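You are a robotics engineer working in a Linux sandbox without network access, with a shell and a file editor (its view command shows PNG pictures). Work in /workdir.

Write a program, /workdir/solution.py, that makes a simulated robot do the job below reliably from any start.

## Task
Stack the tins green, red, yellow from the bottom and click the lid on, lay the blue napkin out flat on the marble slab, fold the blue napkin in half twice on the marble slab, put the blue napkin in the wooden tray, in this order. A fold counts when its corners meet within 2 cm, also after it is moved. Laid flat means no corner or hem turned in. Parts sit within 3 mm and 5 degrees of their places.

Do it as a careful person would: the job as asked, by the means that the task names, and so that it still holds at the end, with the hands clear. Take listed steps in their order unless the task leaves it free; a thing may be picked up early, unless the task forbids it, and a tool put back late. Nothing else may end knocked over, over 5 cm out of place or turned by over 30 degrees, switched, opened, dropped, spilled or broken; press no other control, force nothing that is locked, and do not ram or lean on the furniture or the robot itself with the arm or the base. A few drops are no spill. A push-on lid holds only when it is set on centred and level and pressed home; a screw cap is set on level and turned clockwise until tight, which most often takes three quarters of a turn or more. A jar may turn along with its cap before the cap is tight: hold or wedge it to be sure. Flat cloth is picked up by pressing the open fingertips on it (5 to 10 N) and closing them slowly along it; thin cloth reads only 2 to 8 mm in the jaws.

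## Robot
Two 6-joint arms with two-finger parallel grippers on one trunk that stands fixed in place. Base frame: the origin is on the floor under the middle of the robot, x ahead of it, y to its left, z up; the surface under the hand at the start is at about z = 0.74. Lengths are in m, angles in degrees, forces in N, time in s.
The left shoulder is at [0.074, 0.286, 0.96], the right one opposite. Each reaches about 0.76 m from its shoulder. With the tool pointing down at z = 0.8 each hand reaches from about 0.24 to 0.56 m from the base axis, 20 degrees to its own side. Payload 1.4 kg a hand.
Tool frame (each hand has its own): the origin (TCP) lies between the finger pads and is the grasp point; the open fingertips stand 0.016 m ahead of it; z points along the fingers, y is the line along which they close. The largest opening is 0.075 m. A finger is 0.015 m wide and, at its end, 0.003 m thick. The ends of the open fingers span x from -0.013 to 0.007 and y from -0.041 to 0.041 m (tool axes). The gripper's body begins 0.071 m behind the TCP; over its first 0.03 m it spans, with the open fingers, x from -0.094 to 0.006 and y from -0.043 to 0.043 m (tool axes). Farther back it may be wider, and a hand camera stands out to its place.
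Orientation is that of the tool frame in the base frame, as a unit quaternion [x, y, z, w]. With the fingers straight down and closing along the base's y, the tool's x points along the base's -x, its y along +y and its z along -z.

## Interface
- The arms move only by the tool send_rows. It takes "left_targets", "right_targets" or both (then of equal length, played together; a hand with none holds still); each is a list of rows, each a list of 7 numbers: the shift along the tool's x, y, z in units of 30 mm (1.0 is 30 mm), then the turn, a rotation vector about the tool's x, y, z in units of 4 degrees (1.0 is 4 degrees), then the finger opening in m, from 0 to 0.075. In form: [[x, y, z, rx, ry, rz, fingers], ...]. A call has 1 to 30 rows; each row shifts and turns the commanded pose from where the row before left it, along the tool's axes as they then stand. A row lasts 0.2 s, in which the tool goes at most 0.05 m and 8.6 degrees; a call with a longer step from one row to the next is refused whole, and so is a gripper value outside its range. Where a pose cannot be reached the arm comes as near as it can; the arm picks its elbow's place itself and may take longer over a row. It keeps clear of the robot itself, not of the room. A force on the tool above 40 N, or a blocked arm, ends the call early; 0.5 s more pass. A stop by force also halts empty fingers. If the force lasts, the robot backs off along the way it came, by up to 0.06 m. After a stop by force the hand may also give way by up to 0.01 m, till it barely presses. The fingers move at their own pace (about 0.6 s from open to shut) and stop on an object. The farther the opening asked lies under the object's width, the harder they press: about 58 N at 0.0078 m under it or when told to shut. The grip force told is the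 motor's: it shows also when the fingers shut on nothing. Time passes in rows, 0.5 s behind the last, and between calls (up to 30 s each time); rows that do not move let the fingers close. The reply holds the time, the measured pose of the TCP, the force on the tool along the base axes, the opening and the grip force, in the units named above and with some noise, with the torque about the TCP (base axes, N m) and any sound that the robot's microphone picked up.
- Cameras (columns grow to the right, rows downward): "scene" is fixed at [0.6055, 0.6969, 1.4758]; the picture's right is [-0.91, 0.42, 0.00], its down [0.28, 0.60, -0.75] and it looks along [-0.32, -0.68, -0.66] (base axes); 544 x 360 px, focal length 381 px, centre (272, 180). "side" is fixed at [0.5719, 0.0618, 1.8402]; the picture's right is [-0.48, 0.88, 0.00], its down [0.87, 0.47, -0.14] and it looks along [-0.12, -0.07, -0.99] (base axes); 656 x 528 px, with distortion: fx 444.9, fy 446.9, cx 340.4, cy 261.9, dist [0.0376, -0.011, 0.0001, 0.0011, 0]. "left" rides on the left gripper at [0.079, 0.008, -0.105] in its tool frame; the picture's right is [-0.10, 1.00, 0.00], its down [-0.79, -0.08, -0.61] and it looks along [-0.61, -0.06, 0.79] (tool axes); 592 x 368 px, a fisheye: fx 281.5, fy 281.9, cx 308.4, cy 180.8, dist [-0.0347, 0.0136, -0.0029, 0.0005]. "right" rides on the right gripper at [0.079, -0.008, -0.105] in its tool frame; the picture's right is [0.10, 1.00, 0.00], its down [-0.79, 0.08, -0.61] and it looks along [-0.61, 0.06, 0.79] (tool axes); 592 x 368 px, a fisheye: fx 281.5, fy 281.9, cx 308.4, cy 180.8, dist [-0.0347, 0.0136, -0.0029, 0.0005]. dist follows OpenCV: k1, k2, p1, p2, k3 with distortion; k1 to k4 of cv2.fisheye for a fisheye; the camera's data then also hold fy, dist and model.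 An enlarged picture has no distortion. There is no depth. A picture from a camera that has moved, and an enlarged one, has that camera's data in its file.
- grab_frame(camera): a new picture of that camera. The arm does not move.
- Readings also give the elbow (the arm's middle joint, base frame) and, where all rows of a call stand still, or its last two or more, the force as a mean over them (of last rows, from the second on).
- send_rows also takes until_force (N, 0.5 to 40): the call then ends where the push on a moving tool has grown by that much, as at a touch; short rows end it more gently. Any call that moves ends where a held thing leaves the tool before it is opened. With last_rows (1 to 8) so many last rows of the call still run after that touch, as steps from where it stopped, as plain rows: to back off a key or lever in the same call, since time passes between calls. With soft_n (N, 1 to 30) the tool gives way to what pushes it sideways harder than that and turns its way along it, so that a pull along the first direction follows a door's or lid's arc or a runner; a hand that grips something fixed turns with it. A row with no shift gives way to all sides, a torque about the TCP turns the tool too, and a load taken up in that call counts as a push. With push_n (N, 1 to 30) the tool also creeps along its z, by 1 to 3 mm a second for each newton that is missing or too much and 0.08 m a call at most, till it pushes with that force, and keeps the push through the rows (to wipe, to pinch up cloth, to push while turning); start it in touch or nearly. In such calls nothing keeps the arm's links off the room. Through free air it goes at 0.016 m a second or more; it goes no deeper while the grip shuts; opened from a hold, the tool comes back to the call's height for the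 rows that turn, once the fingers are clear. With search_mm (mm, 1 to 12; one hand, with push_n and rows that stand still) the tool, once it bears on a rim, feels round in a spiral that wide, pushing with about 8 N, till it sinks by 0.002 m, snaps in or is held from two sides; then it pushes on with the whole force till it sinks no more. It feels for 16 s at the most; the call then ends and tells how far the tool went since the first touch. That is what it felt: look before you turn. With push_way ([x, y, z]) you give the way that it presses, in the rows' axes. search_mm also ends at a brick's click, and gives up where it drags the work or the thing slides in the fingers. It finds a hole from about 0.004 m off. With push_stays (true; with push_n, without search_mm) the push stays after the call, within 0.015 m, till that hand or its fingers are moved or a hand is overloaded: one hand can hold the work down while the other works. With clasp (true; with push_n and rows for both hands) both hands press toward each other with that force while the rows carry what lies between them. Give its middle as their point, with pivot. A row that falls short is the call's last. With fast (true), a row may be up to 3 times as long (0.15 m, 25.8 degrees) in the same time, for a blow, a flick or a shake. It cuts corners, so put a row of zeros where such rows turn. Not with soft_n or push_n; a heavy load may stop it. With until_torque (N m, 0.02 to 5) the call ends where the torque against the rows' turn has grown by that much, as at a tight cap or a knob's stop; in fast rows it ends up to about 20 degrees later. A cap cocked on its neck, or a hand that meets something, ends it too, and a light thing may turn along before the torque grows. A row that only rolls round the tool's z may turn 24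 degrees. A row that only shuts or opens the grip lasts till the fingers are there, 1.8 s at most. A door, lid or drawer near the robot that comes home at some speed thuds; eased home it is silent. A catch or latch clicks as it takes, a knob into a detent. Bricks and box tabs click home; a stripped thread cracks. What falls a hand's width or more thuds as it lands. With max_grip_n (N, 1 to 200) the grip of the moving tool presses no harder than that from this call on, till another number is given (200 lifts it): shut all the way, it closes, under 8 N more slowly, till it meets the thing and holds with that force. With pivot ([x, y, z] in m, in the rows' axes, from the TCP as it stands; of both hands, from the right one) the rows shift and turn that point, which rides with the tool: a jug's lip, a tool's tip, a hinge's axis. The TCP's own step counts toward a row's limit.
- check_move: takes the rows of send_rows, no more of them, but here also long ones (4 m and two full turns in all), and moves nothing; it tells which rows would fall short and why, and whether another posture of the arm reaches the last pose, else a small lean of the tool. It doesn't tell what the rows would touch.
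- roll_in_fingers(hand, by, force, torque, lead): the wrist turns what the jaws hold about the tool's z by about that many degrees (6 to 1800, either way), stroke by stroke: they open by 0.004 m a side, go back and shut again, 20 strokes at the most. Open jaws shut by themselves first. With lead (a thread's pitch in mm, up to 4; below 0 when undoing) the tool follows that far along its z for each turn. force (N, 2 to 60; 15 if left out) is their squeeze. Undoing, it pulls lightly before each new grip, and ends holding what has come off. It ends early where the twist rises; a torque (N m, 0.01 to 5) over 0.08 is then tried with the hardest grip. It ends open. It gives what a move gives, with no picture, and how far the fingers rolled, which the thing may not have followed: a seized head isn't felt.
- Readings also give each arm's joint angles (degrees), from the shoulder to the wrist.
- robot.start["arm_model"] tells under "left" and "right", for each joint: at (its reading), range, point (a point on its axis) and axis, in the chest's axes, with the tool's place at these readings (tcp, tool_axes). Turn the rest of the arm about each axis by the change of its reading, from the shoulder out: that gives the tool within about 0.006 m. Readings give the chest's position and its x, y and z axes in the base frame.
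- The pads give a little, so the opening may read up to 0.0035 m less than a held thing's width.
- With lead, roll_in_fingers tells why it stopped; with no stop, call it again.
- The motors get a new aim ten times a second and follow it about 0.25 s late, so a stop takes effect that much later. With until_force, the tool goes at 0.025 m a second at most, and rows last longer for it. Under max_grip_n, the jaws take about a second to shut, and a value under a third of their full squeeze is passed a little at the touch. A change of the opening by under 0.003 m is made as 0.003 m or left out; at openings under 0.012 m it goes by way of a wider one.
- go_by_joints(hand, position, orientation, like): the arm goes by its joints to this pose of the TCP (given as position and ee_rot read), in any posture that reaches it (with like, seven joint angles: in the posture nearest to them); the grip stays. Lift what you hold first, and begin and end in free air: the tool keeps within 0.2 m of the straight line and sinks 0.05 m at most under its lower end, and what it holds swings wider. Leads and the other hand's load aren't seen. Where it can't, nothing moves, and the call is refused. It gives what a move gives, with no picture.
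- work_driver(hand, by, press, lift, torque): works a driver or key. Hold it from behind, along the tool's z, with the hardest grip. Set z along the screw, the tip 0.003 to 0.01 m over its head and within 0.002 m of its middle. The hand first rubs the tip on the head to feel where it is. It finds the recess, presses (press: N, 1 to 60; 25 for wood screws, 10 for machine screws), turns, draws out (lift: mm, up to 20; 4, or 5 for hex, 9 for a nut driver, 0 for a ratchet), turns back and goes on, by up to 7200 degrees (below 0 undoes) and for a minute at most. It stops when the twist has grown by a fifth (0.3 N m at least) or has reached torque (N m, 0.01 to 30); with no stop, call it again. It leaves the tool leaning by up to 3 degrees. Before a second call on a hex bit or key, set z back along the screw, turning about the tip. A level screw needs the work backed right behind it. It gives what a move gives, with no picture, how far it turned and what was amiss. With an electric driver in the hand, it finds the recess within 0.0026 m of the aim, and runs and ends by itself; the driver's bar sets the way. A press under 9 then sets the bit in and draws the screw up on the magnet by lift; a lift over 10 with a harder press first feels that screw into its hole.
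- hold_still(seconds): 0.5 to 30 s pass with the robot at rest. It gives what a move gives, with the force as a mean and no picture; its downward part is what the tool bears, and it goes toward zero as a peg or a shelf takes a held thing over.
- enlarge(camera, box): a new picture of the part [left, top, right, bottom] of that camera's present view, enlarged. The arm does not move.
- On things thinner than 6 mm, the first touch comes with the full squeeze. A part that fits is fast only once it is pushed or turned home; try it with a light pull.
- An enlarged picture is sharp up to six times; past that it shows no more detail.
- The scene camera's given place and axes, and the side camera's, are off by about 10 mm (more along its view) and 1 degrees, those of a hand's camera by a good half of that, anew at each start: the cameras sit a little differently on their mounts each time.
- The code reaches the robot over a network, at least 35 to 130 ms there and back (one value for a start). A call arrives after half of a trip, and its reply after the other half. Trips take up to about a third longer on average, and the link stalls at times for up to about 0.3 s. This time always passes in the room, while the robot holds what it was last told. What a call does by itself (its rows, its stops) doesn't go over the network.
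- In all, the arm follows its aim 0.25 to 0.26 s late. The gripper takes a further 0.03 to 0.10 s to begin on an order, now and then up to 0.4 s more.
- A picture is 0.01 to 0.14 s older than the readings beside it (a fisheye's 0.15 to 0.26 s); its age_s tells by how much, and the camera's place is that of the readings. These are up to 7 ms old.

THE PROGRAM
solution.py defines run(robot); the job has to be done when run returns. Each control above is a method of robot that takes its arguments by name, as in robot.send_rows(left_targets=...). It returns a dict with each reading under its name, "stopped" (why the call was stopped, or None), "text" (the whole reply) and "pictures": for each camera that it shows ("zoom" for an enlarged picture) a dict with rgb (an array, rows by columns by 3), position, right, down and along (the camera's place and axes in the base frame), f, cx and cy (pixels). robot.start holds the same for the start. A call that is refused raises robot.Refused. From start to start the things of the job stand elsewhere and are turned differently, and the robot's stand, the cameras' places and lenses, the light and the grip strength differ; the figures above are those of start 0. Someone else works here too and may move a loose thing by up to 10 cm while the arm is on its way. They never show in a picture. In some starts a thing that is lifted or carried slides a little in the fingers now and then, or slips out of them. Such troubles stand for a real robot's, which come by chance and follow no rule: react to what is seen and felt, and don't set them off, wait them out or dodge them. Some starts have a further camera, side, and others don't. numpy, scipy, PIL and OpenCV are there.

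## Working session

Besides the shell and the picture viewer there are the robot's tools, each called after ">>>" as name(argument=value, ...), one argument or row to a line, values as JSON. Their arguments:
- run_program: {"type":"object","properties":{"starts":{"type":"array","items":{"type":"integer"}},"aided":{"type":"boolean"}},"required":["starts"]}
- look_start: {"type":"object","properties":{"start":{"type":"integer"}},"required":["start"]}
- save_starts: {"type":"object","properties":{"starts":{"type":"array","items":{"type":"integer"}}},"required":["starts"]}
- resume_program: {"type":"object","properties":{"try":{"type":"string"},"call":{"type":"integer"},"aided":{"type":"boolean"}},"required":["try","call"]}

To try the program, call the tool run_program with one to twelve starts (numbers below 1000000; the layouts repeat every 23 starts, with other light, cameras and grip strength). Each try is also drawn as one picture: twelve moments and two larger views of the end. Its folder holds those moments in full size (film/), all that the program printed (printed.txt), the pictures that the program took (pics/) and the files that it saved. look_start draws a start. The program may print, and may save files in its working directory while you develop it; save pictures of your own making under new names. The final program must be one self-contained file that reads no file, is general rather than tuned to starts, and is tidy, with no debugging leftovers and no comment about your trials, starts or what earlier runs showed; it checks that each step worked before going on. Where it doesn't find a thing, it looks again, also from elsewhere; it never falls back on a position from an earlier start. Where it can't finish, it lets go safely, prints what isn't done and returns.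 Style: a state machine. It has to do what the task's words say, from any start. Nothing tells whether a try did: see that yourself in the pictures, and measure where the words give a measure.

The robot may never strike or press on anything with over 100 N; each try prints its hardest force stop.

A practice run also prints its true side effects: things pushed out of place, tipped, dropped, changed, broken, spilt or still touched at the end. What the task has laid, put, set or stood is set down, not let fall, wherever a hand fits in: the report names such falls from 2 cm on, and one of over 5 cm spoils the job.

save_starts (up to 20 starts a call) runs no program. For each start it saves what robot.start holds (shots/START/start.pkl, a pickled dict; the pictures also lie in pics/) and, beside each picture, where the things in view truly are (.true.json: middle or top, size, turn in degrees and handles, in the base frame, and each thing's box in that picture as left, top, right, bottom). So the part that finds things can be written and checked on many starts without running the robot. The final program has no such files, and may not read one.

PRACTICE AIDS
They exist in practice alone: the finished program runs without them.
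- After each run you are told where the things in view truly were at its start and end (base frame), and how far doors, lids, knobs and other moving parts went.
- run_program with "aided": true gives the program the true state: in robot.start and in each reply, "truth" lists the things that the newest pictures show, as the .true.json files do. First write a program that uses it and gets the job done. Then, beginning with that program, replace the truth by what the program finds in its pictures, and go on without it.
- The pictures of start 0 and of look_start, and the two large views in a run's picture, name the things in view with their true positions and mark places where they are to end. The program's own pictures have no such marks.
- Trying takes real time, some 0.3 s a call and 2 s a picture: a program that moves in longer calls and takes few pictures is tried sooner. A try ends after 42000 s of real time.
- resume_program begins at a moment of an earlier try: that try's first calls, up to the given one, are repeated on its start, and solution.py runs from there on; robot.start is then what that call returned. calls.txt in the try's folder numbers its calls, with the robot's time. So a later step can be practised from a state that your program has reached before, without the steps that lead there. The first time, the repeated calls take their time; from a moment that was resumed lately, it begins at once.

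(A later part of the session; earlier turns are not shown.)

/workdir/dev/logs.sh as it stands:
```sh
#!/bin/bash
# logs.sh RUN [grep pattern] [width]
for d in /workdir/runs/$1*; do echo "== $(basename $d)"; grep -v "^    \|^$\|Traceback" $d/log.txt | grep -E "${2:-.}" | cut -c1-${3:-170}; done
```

```bash
cd /workdir && dev/logs.sh 015 "PLAN|SETB|REPLY|aimed|END|Error|File" 150
```

```text
== 015_start1
[92 135s 110r] PLAN red left [0.298  0.2408 0.8235]
[123 168s 142r]   aimed (array([-2.,  7., 62.]), 3) [-1.4  3.5 63.5]
[145 188s 165r] PLAN yellow left [0.3046 0.2399 0.8667]
[173 217s 194r]   aimed (array([-1.,  3., 62.]), 4) [ 1.3 -0.4 61.5]
[190 232s 211r] PLAN yellow left [0.3047 0.2392 0.8665]
[213 256s 237r]   aimed (array([-4., -2., 66.]), 3) [-0.1 -0.  62.4]
[234 275s 258r] PLAN yellow left [0.3032 0.2402 0.8669]
[260 301s 285r]   aimed (array([-6., -3., 66.]), 3) [-0.3 -0.3 62.5]
[279 319s 304r] PLAN lid right [0.29   0.     0.7561]
[311 354s 336r] PLAN lid left [0.3037 0.2397 0.8689]
[334 379s 359r]   aimed (array([-2.,  1., 53.]), 0) [-1.1  0.3 24.9]
[360 403s 397r] SETBACK move_part Setback('the lid part is out of reach') ['move_part', 'move_next', 'plan']
[364 409s 402r] PLAN lid left [0.304  0.2397 0.8678]
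[388 434s 429r]   aimed (array([-1.,  0., 53.]), 0) [-0.4  0.4 24.1]
[403 446s 448r]   REPLY send_rows None ['heard: snap'] [15.0, 8.3, 0.0, 116.1, 55.1, 89.7, -2.6] [-40.0, -11.1, 0.0, 100.4, 66.8, 91.4, 4.7]
[409 453s 454r] END
== 015_start11
[79 110s 96r] PLAN red left [0.2066 0.4651 0.8239]
[104 139s 129r]   aimed (array([-1., -1., 60.]), 1) [-0.5 -1.  60.1]
[124 157s 152r] PLAN yellow left [0.2072 0.4636 0.8662]
[155 188s 181r]   aimed (array([ 0., -1., 60.]), 1) [ 0.2 -1.1 61.2]
[172 202s 199r] PLAN lid left [0.2069 0.4649 0.868 ]
[189 225s 222r]   REPLY send_rows None ["left hand out of reach, approached as far as the arm can: row 24 (row 24: the arm would meet the robot's body
[189 225s 222r] SETBACK move_part Setback('the arm was stopped: out of reach') ['move_part', 'move_next', 'carry', 'follow', 'send']
[190 226s 223r]   REPLY send_rows None ["left hand out of reach, approached as far as the arm can: row 1 (row 1: the arm would meet the robot's body; 
[191 227s 224r]   REPLY send_rows None ['heard: thud'] [16.0, -19.1, 0.0, 136.1, 56.3, 90.9, 1.3] [-35.9, -10.2, 0.0, 100.4, 71.6, 90.8, 2.8]
[196 235s 230r] PLAN lid left [0.2067 0.4634 0.8657]
[220 262s 257r]   aimed (array([ 1.,  1., 54.]), 0) [ 1.5  0.  24.1]
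[236 276s 276r]   REPLY send_rows None ['heard: snap'] [-47.5, 6.6, 0.0, 119.1, 59.5, 91.3, -1.9] [-35.9, -10.2, 0.0, 100.4, 71.6, 90.8, 2.8]
[242 282s 282r] END
== 015_start17
[80 116s 101r] PLAN red right [0.39   0.     0.7938]
[113 151s 136r] PLAN red left [0.4007 0.1476 0.8227]
[144 183s 169r]   aimed (array([ 0.,  2., 61.]), 3) [ 1.2 -0.3 61.9]
[165 202s 190r] PLAN yellow left [0.4005 0.1482 0.8691]
[197 235s 225r]   aimed (array([-1., -1., 62.]), 3) [-0.5 -1.3 61.3]
[217 253s 246r] PLAN yellow left [0.4017 0.1481 0.8693]
[237 275s 268r]   aimed (array([ 0.,  2., 63.]), 3) [-0.5  0.9 61.4]
[258 294s 289r] PLAN yellow left [0.4013 0.147  0.8703]
[280 318s 314r]   aimed (array([ 1.,  2., 63.]), 3) [-0.2 -0.9 61.4]
[301 337s 337r] PLAN yellow left [0.4013 0.1473 0.8709]
[323 360s 364r]   aimed (array([ 0.,  2., 64.]), 3) [ 0.2  0.2 61.2]
[345 380s 387r] PLAN yellow left [0.3999 0.1479 0.8716]
[367 403s 411r]   aimed (array([ 0.,  3., 67.]), 2) [-0.2  0.4 63.5]
[388 424s 434r] PLAN yellow left [0.3995 0.1475 0.872 ]
[411 448s 461r]   aimed (array([ 1.,  2., 66.]), 3) [-0.2 -0.4 63.1]
[430 465s 481r] PLAN yellow left [0.3999 0.1467 0.8721]
[451 488s 504r]   aimed (array([ 0.,  4., 66.]), 3) [-0.1  0.7 62.7]
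[474 509s 526r] PLAN yellow left [0.3999 0.1465 0.8722]
[498 534s 551r]   aimed (array([ 1.,  2., 65.]), 3) [ 0.3  0.2 62.9]
[515 551s 570r] PLAN yellow left [0.3991 0.1454 0.8715]
[540 576s 596r]   aimed (array([ 0.,  3., 65.]), 3) [-0.9 -0.3 61.6]
[563 598s 619r] PLAN yellow left [0.3995 0.1456 0.8721]
[590 625s 649r]   aimed (array([ 0.,  3., 64.]), 3) [-0.2  0.2 60.4]
[612 643s 672r] END
== 015_start20
[80 106s 92r] PLAN red right [0.39   0.     0.7942]
[112 141s 126r] PLAN red left [0.3904 0.2624 0.8234]
[137 167s 155r]   aimed (array([ 0., -1., 62.]), 1) [ 0.4 -0.4 62.6]
[158 186s 176r] PLAN yellow left [0.3904 0.2627 0.8659]
[178 204s 195r]   REPLY send_rows stopped in row 6 (left hand): the held thing left the tool; the commanded pose is now the measured one ['stopped in 
[178 204s 195r] SETBACK move_part Setback('the arm was stopped: stopped in row 6 (left hand): the held thing left the tool; the commanded pose is now 
[188 221s 207r] PLAN yellow left [0.3912 0.2622 0.8617]
[208 239s 224r]   REPLY send_rows stopped in row 6 (left hand): the held thing left the tool; the commanded pose is now the measured one ['stopped in 
[208 239s 224r] SETBACK move_part Setback('the arm was stopped: stopped in row 6 (left hand): the held thing left the tool; the commanded pose is now 
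[218 252s 235r] PLAN yellow left [0.3921 0.2631 0.8623]
[239 272s 254r]   REPLY send_rows stopped in row 10 (left hand): the held thing left the tool; the commanded pose is now the measured one ['stopped in
[239 272s 254r] SETBACK move_part Setback('the arm was stopped: stopped in row 10 (left hand): the held thing left the tool; the commanded pose is now
[252 294s 270r] PLAN yellow left [0.3909 0.2563 0.862 ]
[280 322s 299r]   aimed (array([-3.,  3., 62.]), 4) [ 0.3 -0.6 61.7]
[296 335s 316r] PLAN yellow left [0.3907 0.2568 0.8656]
[319 359s 343r]   aimed (array([-3., -1., 60.]), 3) [-0.2 -0.2 59.3]
[338 375s 362r] PLAN lid right [0.39   0.     0.7562]
[374 412s 395r] PLAN lid left [0.3899 0.2572 0.8678]
[400 438s 423r]   aimed (array([ 1.,  1., 53.]), 0) [ 1.2  0.2 24.1]
[415 450s 440r]   REPLY send_rows None ['heard: snap'] [6.9, 13.3, 0.0, 109.8, 44.1, 88.8, -1.9] [-39.2, -15.8, 0.0, 103.3, 66.4, 93.2, 1.2]
[421 457s 446r] END
== 015_start4
[104 154s 129r] SETBACK find_parts Setback('not in sight: red') ['find_parts', 'survey']
[113 174s 143r] PLAN red left [0.2992 0.411  0.8232]
[143 206s 178r]   aimed (array([ 0.,  0., 62.]), 0) [ 1.   0.2 62.9]
[162 224s 198r] PLAN yellow left [0.2989 0.4096 0.8662]
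[189 253s 231r]   aimed (array([ 0., -1., 61.]), 2) [ 1.  -0.2 61.3]
[205 268s 249r] PLAN lid left [0.2989 0.4093 0.8688]
[229 302s 284r]   aimed (array([-1.,  0., 52.]), 4) [-1.  -0.4 25.3]
[245 316s 305r]   REPLY send_rows None ['heard: snap'] [-24.8, -5.7, 0.0, 131.1, 38.5, 90.3, -2.8] [-38.0, -9.8, 0.0, 100.0, 69.3, 89.6, -1.2]
[251 322s 312r] END
== 015_start7
[80 112s 92r] PLAN red left [0.3397 0.5236 0.8237]
[105 140s 121r]   aimed (array([ 1., -1., 60.]), 1) [ 1.2  0.2 61.4]
[125 157s 140r] PLAN yellow left [0.3382 0.5227 0.8658]
[151 184s 169r]   aimed (array([ 0., -2., 61.]), 1) [ 1.2 -1.1 60.8]
[173 204s 192r] PLAN yellow left [0.3365 0.5223 0.8654]
[196 227s 217r]   aimed (array([-6.,  0., 65.]), 2) [-0.4 -0.5 62.5]
[215 244s 237r] PLAN yellow left [0.3366 0.5223 0.8655]
[235 265s 259r]   aimed (array([-3.,  0., 62.]), 1) [-1.5  0.1 61.5]
[253 281s 277r] PLAN lid left [0.3386 0.5214 0.8672]
[277 314s 309r]   aimed (array([ 0., -1., 52.]), 1) [ 0.5 -0.7 24.2]
[293 328s 328r]   REPLY send_rows None ['heard: snap'] [-39.3, 13.7, 0.0, 110.1, 39.1, 90.2, -2.0] [-36.8, -11.3, 0.0, 101.1, 68.9, 90.3, -1.1]
[299 335s 335r] END
```

```bash
cd /workdir && ls && wc -l src/*.py dev/*.py && cat src/a_geometry.py
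```

```text
__pycache__
dev
exp
pics
runs
shots
solution.py
src
start0
view
  243 src/a_geometry.py
  174 src/b1_view.py
  114 src/b2_tiffin.py
  415 src/c_rig.py
  267 src/d_tiffin.py
   56 src/f_job.py
   16 dev/cal1.py
   27 dev/cal2.py
   15 dev/cal5.py
    6 dev/ed.py
   40 dev/hooks.py
   19 dev/id2.py
   32 dev/jobhooks.py
   12 dev/lib.py
    7 dev/m.py
   19 dev/mont.py
   15 dev/show.py
   13 dev/summ.py
   23 dev/t_kin.py
   22 dev/t_tins.py
    7 dev/v.py
    5 dev/v1.py
   11 dev/v2.py
 1558 total
"""Stacks and closes a tiffin, then spreads a napkin, folds it twice and puts it in the tray.

Everything is measured with the hand cameras. The marble slab serves as the target against
which the arms are calibrated, and as the reference in every later picture.
"""
import collections
import contextlib
import itertools
from dataclasses import dataclass

import cv2
import numpy as np
from scipy import ndimage
from scipy.optimize import least_squares
from scipy.spatial.transform import Rotation

HANDS = ("left", "right")
UP = np.array([0.0, 0.0, 1.0])
FINGERS_DOWN = np.diag([-1.0, 1.0, -1.0])

TABLE_HEIGHT = 0.74
SLAB_SIDE, SLAB_THICKNESS = 0.37, 0.01
MARBLE_TINT = np.array([1.06, 1.0, 0.87])

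# A tin is placed by the middle line of its bead, the lid by its outer edge.
RIM_RADIUS, RIM_HEIGHT, BEAD_RADIUS = 0.0428, 0.0445, 0.00175
LID_RADIUS, LID_HEIGHT, KNOB_HEIGHT = 0.045, 0.0065, 0.0215
TIN_PITCH, LID_PITCH = 0.04, 0.002
SCAN_STEP = 0.00025

JAW_OPEN = 0.075
TIP_AHEAD = 0.016
JOINT_STIFFNESS = np.array([75.0, 75.0, 75.0, 10.0, 10.0, 10.0])


class Setback(Exception):
    """A step did not work out; the job may look again and retry."""


# ---------------------------------------------------------------- geometry

def norm(v):
    return np.linalg.norm(v, axis=-1)


def unit(v):
    v = np.asarray(v, float)
    return v / np.maximum(norm(v), 1e-12)[..., None]


def turn(rotvec):
    rotvec = np.array(rotvec, float)
    return Rotation.from_rotvec(rotvec.reshape(-1, 3)).as_matrix().reshape(rotvec.shape + (3,))


def rotvec_of(matrix):
    return Rotation.from_matrix(matrix).as_rotvec()


def turn_onto(a, b):
    """The smallest rotation that takes direction a to direction b."""
    a, b = unit(a), unit(b)
    axis = np.cross(a, b)
    return turn(unit(axis) * np.arctan2(norm(axis), a @ b))


def pose(axes, origin):
    origin = np.asarray(origin, float)
    result = np.zeros(np.broadcast_shapes(np.shape(axes)[:-2], origin.shape[:-1]) + (4, 4))
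    result[..., :3, :3], result[..., :3, 3], result[..., 3, 3] = axes, origin, 1
    return result


def small_pose(six):
    return pose(turn(six[3:6]), six[:3])


def inverse(frame):
    back = np.swapaxes(frame[..., :3, :3], -1, -2)
    return pose(back, -(back @ frame[..., :3, 3:])[..., 0])


def apply(frame, points):
    """Points given in a frame, in its parent's axes; a stack of frames gives a stack of point lists."""
    origin = frame[:3, 3] if frame.ndim == 2 else frame[..., None, :3, 3]
    return np.asarray(points, float) @ np.swapaxes(frame[..., :3, :3], -1, -2) + origin


def shifted(frame, shift):
    return pose(frame[..., :3, :3], frame[..., :3, 3] + shift)


def blend(a, b, shares):
    shares = np.asarray(shares)[..., None]
    axes = a[:3, :3] @ turn(shares * rotvec_of(a[:3, :3].T @ b[:3, :3]))
    return pose(axes, a[:3, 3] + shares * (b[:3, 3] - a[:3, 3]))


def gap(a, b):
    """Distance (m) and angle (degrees) between two poses."""
    step = inverse(a) @ b
    return norm(step[..., :3, 3]), np.degrees(norm(rotvec_of(step[..., :3, :3])))


def at_height(xy, z):
    xy = np.asarray(xy, float)[..., :2]
    return np.concatenate([xy, np.broadcast_to(z, xy.shape[:-1])[..., None]], axis=-1)


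def level(v):
    return at_height(v, 0.0)


def heading(angle):
    return np.stack([np.cos(angle), np.sin(angle), np.zeros_like(angle, float)], axis=-1)


def bearing(v):
    return np.arctan2(v[..., 1], v[..., 0])


def wrap(angle, period=2 * np.pi):
    return (angle + period / 2) % period - period / 2


def yawed(angle):
    return turn(np.asarray(angle)[..., None] * UP)


def ring(centre, radius, count=12):
    return centre + radius * heading(np.arange(count) * 2 * np.pi / count)


def disc(centre, radius):
    return np.concatenate([ring(centre, radius), ring(centre, 0.6 * radius, 8), ring(centre, 0.25 * radius, 4)])


def tamed(misses, scale):
    """Misses for a least-squares fit in which those far beyond scale count little."""
    return scale * np.sign(misses) * np.sqrt(np.log1p((misses / scale) ** 2))


def combinations(*ranges):
    return [axis.ravel() for axis in np.meshgrid(*ranges, indexing="ij")]


def hand_pose(tip, yaw, tilt, towards=None):
    """Fingers down at tip, the camera facing yaw, then tilted to point towards a bearing (yaw if none)."""
    axis = np.cross(heading(yaw if towards is None else towards), UP)
    return pose(turn(axis * np.asarray(tilt)[..., None]) @ yawed(yaw) @ FINGERS_DOWN, tip)


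@dataclass
class Square:
    """A level square, given by the middle of its top."""
    centre: np.ndarray
    yaw: float
    side: float

    def outward(self, index):
        return heading(self.yaw + np.asarray(index) * np.pi / 2)

    def outline(self, per_side=1):
        sides, shares = combinations(np.arange(4), np.linspace(-1, 1, per_side, endpoint=False))
        return self.centre + self.side / 2 * (self.outward(sides) + shares[:, None] * self.outward(sides + 1))

    def beyond(self, points):
        """How far points lie outside of the square, seen from above."""
        return np.abs((points - self.centre) @ self.outward([0, 1]).T).max(-1) - self.side / 2


# ---------------------------------------------------------------- arm kinematics

class Chain:
    """One arm up to the point between its fingertips: a turret, three parallel hinges, a yaw and a roll."""

    def __init__(self, model, chest):
        used = [i for i, axis in enumerate(model["axis"]) if norm(axis) > 0.5]
        self.home = np.radians(model["at"])[used]
        self.limits = np.radians(model["range"])[used]
        self.points = apply(chest, model["point"])[used]
        self.axes = unit(np.array(model["axis"])[used] @ chest[:3, :3].T)
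        tool_axes = turn(rotvec_of(np.array(model["tool_axes"]).T))
        self.tool = chest @ pose(tool_axes, model["tcp"] + TIP_AHEAD * tool_axes[:, 2])
        self.foot = self.points[0]
        along = np.linalg.lstsq(np.c_[self.axes[4], -self.axes[5]], self.points[5] - self.points[4], rcond=None)[0]
        self.points[4] = self.points[5] = self.points[5] + along[1] * self.axes[5]
        self.wrist_in_tool = apply(inverse(self.tool), self.points[5])
        outward = unit(np.cross(self.axes[1], UP))
        outward *= np.sign(outward @ (self.points[3] - self.foot))
        flat = np.c_[(self.points - self.foot) @ outward, self.points[:, 2]]
        self.shoulder = flat[1]
        self.lengths = norm(np.diff(flat[1:5], axis=0))
        hinge, last_link = np.cross(outward, UP), unit(self.points[4] - self.points[3])
        natural = [UP, hinge, hinge, hinge, np.cross(last_link, hinge), self.tool[:3, 2]]
        self.signs = np.sign(np.sum(self.axes * natural, axis=1))
        self.zero = self.home - self.signs * self._natural_angles(self.tool)[0]

    def links(self, angles):
        """The motion of each link from its home place."""
        turns = turn(self.axes * (angles - self.home)[..., None])
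        steps = pose(turns, self.points - (turns @ self.points[..., None])[..., 0])
        return np.stack(list(itertools.accumulate(np.moveaxis(steps, -3, 0), np.matmul)), axis=-3)

    def forward(self, angles):
        return self.links(angles)[..., 5, :, :] @ self.tool

    def joints(self, angles):
        """A point on each joint's axis, and the axes."""
        links = self.links(angles)
        turns = links[..., :3, :3]
        return (turns @ self.points[..., None])[..., 0] + links[..., :3, 3], (turns @ self.axes[..., None])[..., 0]

    def torques(self, angles, point, force):
        """The joint torques that exert a force at a point of the hand."""
        points, axes = self.joints(angles)
        return np.sum(np.cross(point[..., None, :] - points, force) * axes, -1)

    def _natural_angles(self, tool):
        x_axis, z_axis = tool[..., :3, 0], tool[..., :3, 2]
        wrist = tool[..., :3, :3] @ self.wrist_in_tool + tool[..., :3, 3]
        swing = bearing(wrist - self.foot)
        outward = heading(swing)
        hinge = np.cross(outward, UP)
        pitch = np.arctan2(z_axis[..., 2], np.sum(z_axis * outward, -1))
        yaw = np.arcsin(np.clip(np.sum(z_axis * hinge, -1), -1, 1))
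        yaw_axis = unit(np.cross(z_axis, hinge))
        roll = np.arctan2(np.sum(np.cross(yaw_axis, x_axis) * z_axis, -1), np.sum(yaw_axis * x_axis, -1))
        upper, fore, last = self.lengths
        reach = norm((wrist - self.foot)[..., :2]) - last * np.cos(pitch) - self.shoulder[0]
        rise = wrist[..., 2] - last * np.sin(pitch) - self.shoulder[1]
        cosine = (reach ** 2 + rise ** 2 - upper ** 2 - fore ** 2) / (2 * upper * fore)
        bend = -np.arccos(np.clip(cosine, -1, 1))
        lift = np.arctan2(rise, reach) - np.arctan2(fore * np.sin(bend), upper + fore * np.cos(bend))
        return np.stack([swing, lift, bend, wrap(pitch - lift - bend), yaw, roll], -1), cosine

    def solve(self, tool):
        """Joint angles for tool poses, and the degrees left to the nearest limit or to a straight elbow."""
        natural, cosine = self._natural_angles(tool)
        angles = self.zero + self.signs * natural
        room = np.minimum(angles - self.limits[:, 0], self.limits[:, 1] - angles).min(-1)
        elbow_room = -natural[..., 2] - np.radians(12) - 3 * np.maximum(cosine - 1, 0)
        return angles, np.degrees(np.minimum(room, elbow_room))
```

```bash
cd /workdir && cat src/b1_view.py
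```

```text
# ---------------------------------------------------------------- pictures

class View:
    """A picture with its lens and the pose from which it was taken."""

    def __init__(self, picture):
        self.rgb = np.asarray(picture["rgb"], np.float32)
        self.size = np.array(self.rgb.shape[1::-1])
        self.focal = np.array([picture["f"], picture.get("fy", picture["f"])])
        self.centre = np.array([picture["cx"], picture["cy"]]) - 0.5
        self.fisheye = [*picture["dist"][::-1], 1] if picture.get("model") == "fisheye" else None
        axes = np.c_[picture["right"], picture["down"], picture["along"]]
        self.frame = pose(turn(rotvec_of(axes)), picture["position"])
        self.free = np.ones(self.rgb.shape[:2], np.uint8)

    @property
    def eye(self):
        return self.frame[:3, 3]

    def pixels(self, local):
        if self.fisheye is None:
            return local[..., :2] / np.maximum(local[..., 2:], 1e-3) * self.focal + self.centre
        angle = np.arctan2(norm(local[..., :2]), local[..., 2])
        bent = angle * np.polyval(self.fisheye, angle ** 2)
        return unit(local[..., :2]) * bent[..., None] * self.focal + self.centre

    def project(self, points):
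        return self.pixels(apply(inverse(self.frame), points))

    def rays(self, pixels):
        """Directions in the camera's axes."""
        plane = (np.asarray(pixels, float) - self.centre) / self.focal
        if self.fisheye is None:
            return unit(at_height(plane, 1.0))
        angles = np.linspace(0, 1.5, 400)
        angle = np.interp(norm(plane), angles * np.polyval(self.fisheye, angles ** 2), angles)
        return at_height(unit(plane) * np.sin(angle)[..., None], np.cos(angle))

    def read(self, pixels, image=None):
        image = self.rgb if image is None else image
        places = np.clip(pixels, -9, 3e4).astype(np.float32).reshape(-1, pixels.shape[-2], 2)
        return cv2.remap(image, places, None, cv2.INTER_LINEAR).reshape(pixels.shape[:-1] + image.shape[2:])

    def sample(self, points, image=None):
        return self.read(self.project(points), image)

    def shows(self, points):
        return self.sample(points, self.free) > 0

    def cover(self, points):
        """Marks what lies behind the convex body with these corners as hidden."""
        local = apply(inverse(self.frame), points)
        local = local[local[:, 2] > 0.01]
        if len(local) > 2:
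            cv2.fillConvexPoly(self.free, cv2.convexHull(self.pixels(local).round().astype(np.int32)), 0)


class Plan:
    """A square grid on a level plane, for looking at pictures from above."""

    def __init__(self, centre, reach, cell):
        self.cell = cell
        self.origin = np.asarray(centre) - [reach, reach, 0]
        count = int(round(2 * reach / cell)) + 1
        self.points = self.place(np.dstack(np.meshgrid(np.arange(count), np.arange(count))))

    def place(self, cells):
        return self.origin + level(np.asarray(cells) * self.cell)

    def cells(self, points):
        return (points - self.origin)[..., :2] / self.cell

    def best(self, score):
        return self.points[np.unravel_index(np.argmax(score), score.shape)]


def peak_offset(before, peak, after):
    """Where the parabola through three samples has its top, from the middle one."""
    return 0.5 * (before - after) / np.minimum(before - 2 * peak + after, -1e-9)


# ---------------------------------------------------------------- the slab and the fingertips

def looks_like_marble(rgb):
    red, green, blue = np.moveaxis(rgb, -1, 0)
    return (blue > 0.64 * red) & (blue < 1.1 * red) & (green > 105) & (green > 0.8 * red)


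def looks_like_wood(rgb):
    red, green, blue = np.moveaxis(rgb, -1, 0)
    return (blue < 0.62 * red) & (red > 70) & (green > 0.58 * red) & (green < 0.95 * red)


def find_slab(view):
    """The slab's rough place in a view, and how well a marble square on wood fits there."""
    plan = Plan([0.45, 0.0, TABLE_HEIGHT + SLAB_THICKNESS], 0.8, 0.008)
    rgb = view.sample(plan.points)
    votes = (looks_like_marble(rgb) * 1.0 - looks_like_wood(rgb)) * view.shows(plan.points)
    best = (-np.inf, None)
    for yaw in np.radians(np.arange(-45, 45, 3)):
        beyond = Square(np.zeros(3), yaw, SLAB_SIDE).beyond(Plan(np.zeros(3), 0.32, plan.cell).points)
        inside, around = beyond < 0, (beyond >= 0) & (beyond < 0.03)
        score = cv2.filter2D(votes, -1, (inside / inside.sum() - around / around.sum()) / 2)
        if score.max() > best[0]:
            best = (score.max(), Square(plan.best(score), yaw, SLAB_SIDE))
    return best


def slab_edges(view, slab, doubt):
    """Rays to the slab's top edges, sought within doubt (radians): rows of side number and direction."""
    found = [np.zeros((0, 4))]
    steps = np.arange(-2 * int(doubt * view.focal[0]) - 36, 2 * int(doubt * view.focal[0]) + 37) / 2
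    for side in range(4):
        out, along = slab.outward([side, side + 1])
        edge = slab.centre + slab.side * (out / 2 + np.linspace(-0.475, 0.475, 50)[:, None] * along)
        start = view.project(edge)
        across = unit(view.project(edge + 0.002 * along) - start)[:, ::-1] * [1, -1]
        across *= np.sign(np.sum(across * (view.project(edge + 0.002 * out) - start), 1))[:, None]
        scan = start[:, None] + across[:, None] * steps[:, None]
        rgb = view.read(scan)
        smooth = ndimage.uniform_filter1d(rgb, 8, axis=1)
        fall = -ndimage.gaussian_filter1d(rgb[..., 2], 1.6, axis=1, order=1)
        likely = ((fall > 4) & (fall > np.roll(fall, 1, 1)) & (fall >= np.roll(fall, -1, 1))
                  & np.roll(looks_like_marble(smooth), 8, 1) & np.roll(looks_like_wood(smooth), -26, 1)
                  & (ndimage.minimum_filter1d(view.read(scan, view.free), 25, axis=1) > 0))
        likely[:, :30] = likely[:, -30:] = False
        rows = np.flatnonzero(likely.any(1))
        if len(rows) < 8:
            continue
        at = np.argmax(fall * likely, 1)[rows]
        offset = steps[at] + peak_offset(fall[rows, at - 1], fall[rows, at], fall[rows, at + 1]) / 2
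        rays = view.rays(start[rows] + across[rows] * offset[:, None])
        first, second = np.triu_indices(len(rays), 4)
        in_line = np.abs(unit(np.cross(rays[first], rays[second])) @ rays.T) < 0.0015
        rays = rays[in_line[in_line.sum(1).argmax()]]
        if len(rays) >= 8:
            found.append(np.c_[np.full(len(rays), side), rays])
    return np.concatenate(found)


def edge_misfit(frame, edges, slab):
    """The angles by which edge rays from a camera pose miss the slab's edges, in units of their noise."""
    out, along = slab.outward(edges[:, 0]), slab.outward(edges[:, 0] + 1)
    normals = unit(np.cross(slab.centre + slab.side / 2 * out - frame[:3, 3], along))
    return np.sum(normals * (edges[:, 1:] @ frame[:3, :3].T), 1) / 0.002


def white_balance(views, slab):
    """Gains for the colour channels that give the marble its usual tint."""
    rgb = np.array([view.sample(Plan(slab.centre, 0.12, 0.01).points) for view in views])
    rgb = rgb[looks_like_marble(rgb) & (rgb.max(-1) < 245)]
    return MARBLE_TINT / np.median(rgb / rgb[:, 1:2], axis=0)


def find_fingertips(view, expected):
    """Rays to the two dark fingertips seen against the slab near the expected pixels, or None."""
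    grey = cv2.GaussianBlur(view.rgb.mean(2), (0, 0), 1.0)
    reach = int(0.09 * view.focal[0])
    tips = []
    for column, row in expected.round().astype(int):
        left, top = max(column - reach, 0), max(row - reach, 0)
        patch = grey[top:row + reach, left:column + reach]
        bright, dark = np.percentile(patch, [70, 2])
        if dark > 0.6 * bright:
            return None
        labels, _ = ndimage.label(patch < (bright + dark) / 2)
        rows, columns = np.nonzero(labels == np.bincount(labels[-1], labels[-1] > 0).argmax())
        if rows.min() < 3:
            return None
        end = rows <= rows.min() + 0.008 * view.focal[0]
        tips.append([left + columns[end].mean(), top + rows.min() - 0.5])
    return view.rays(tips)
```

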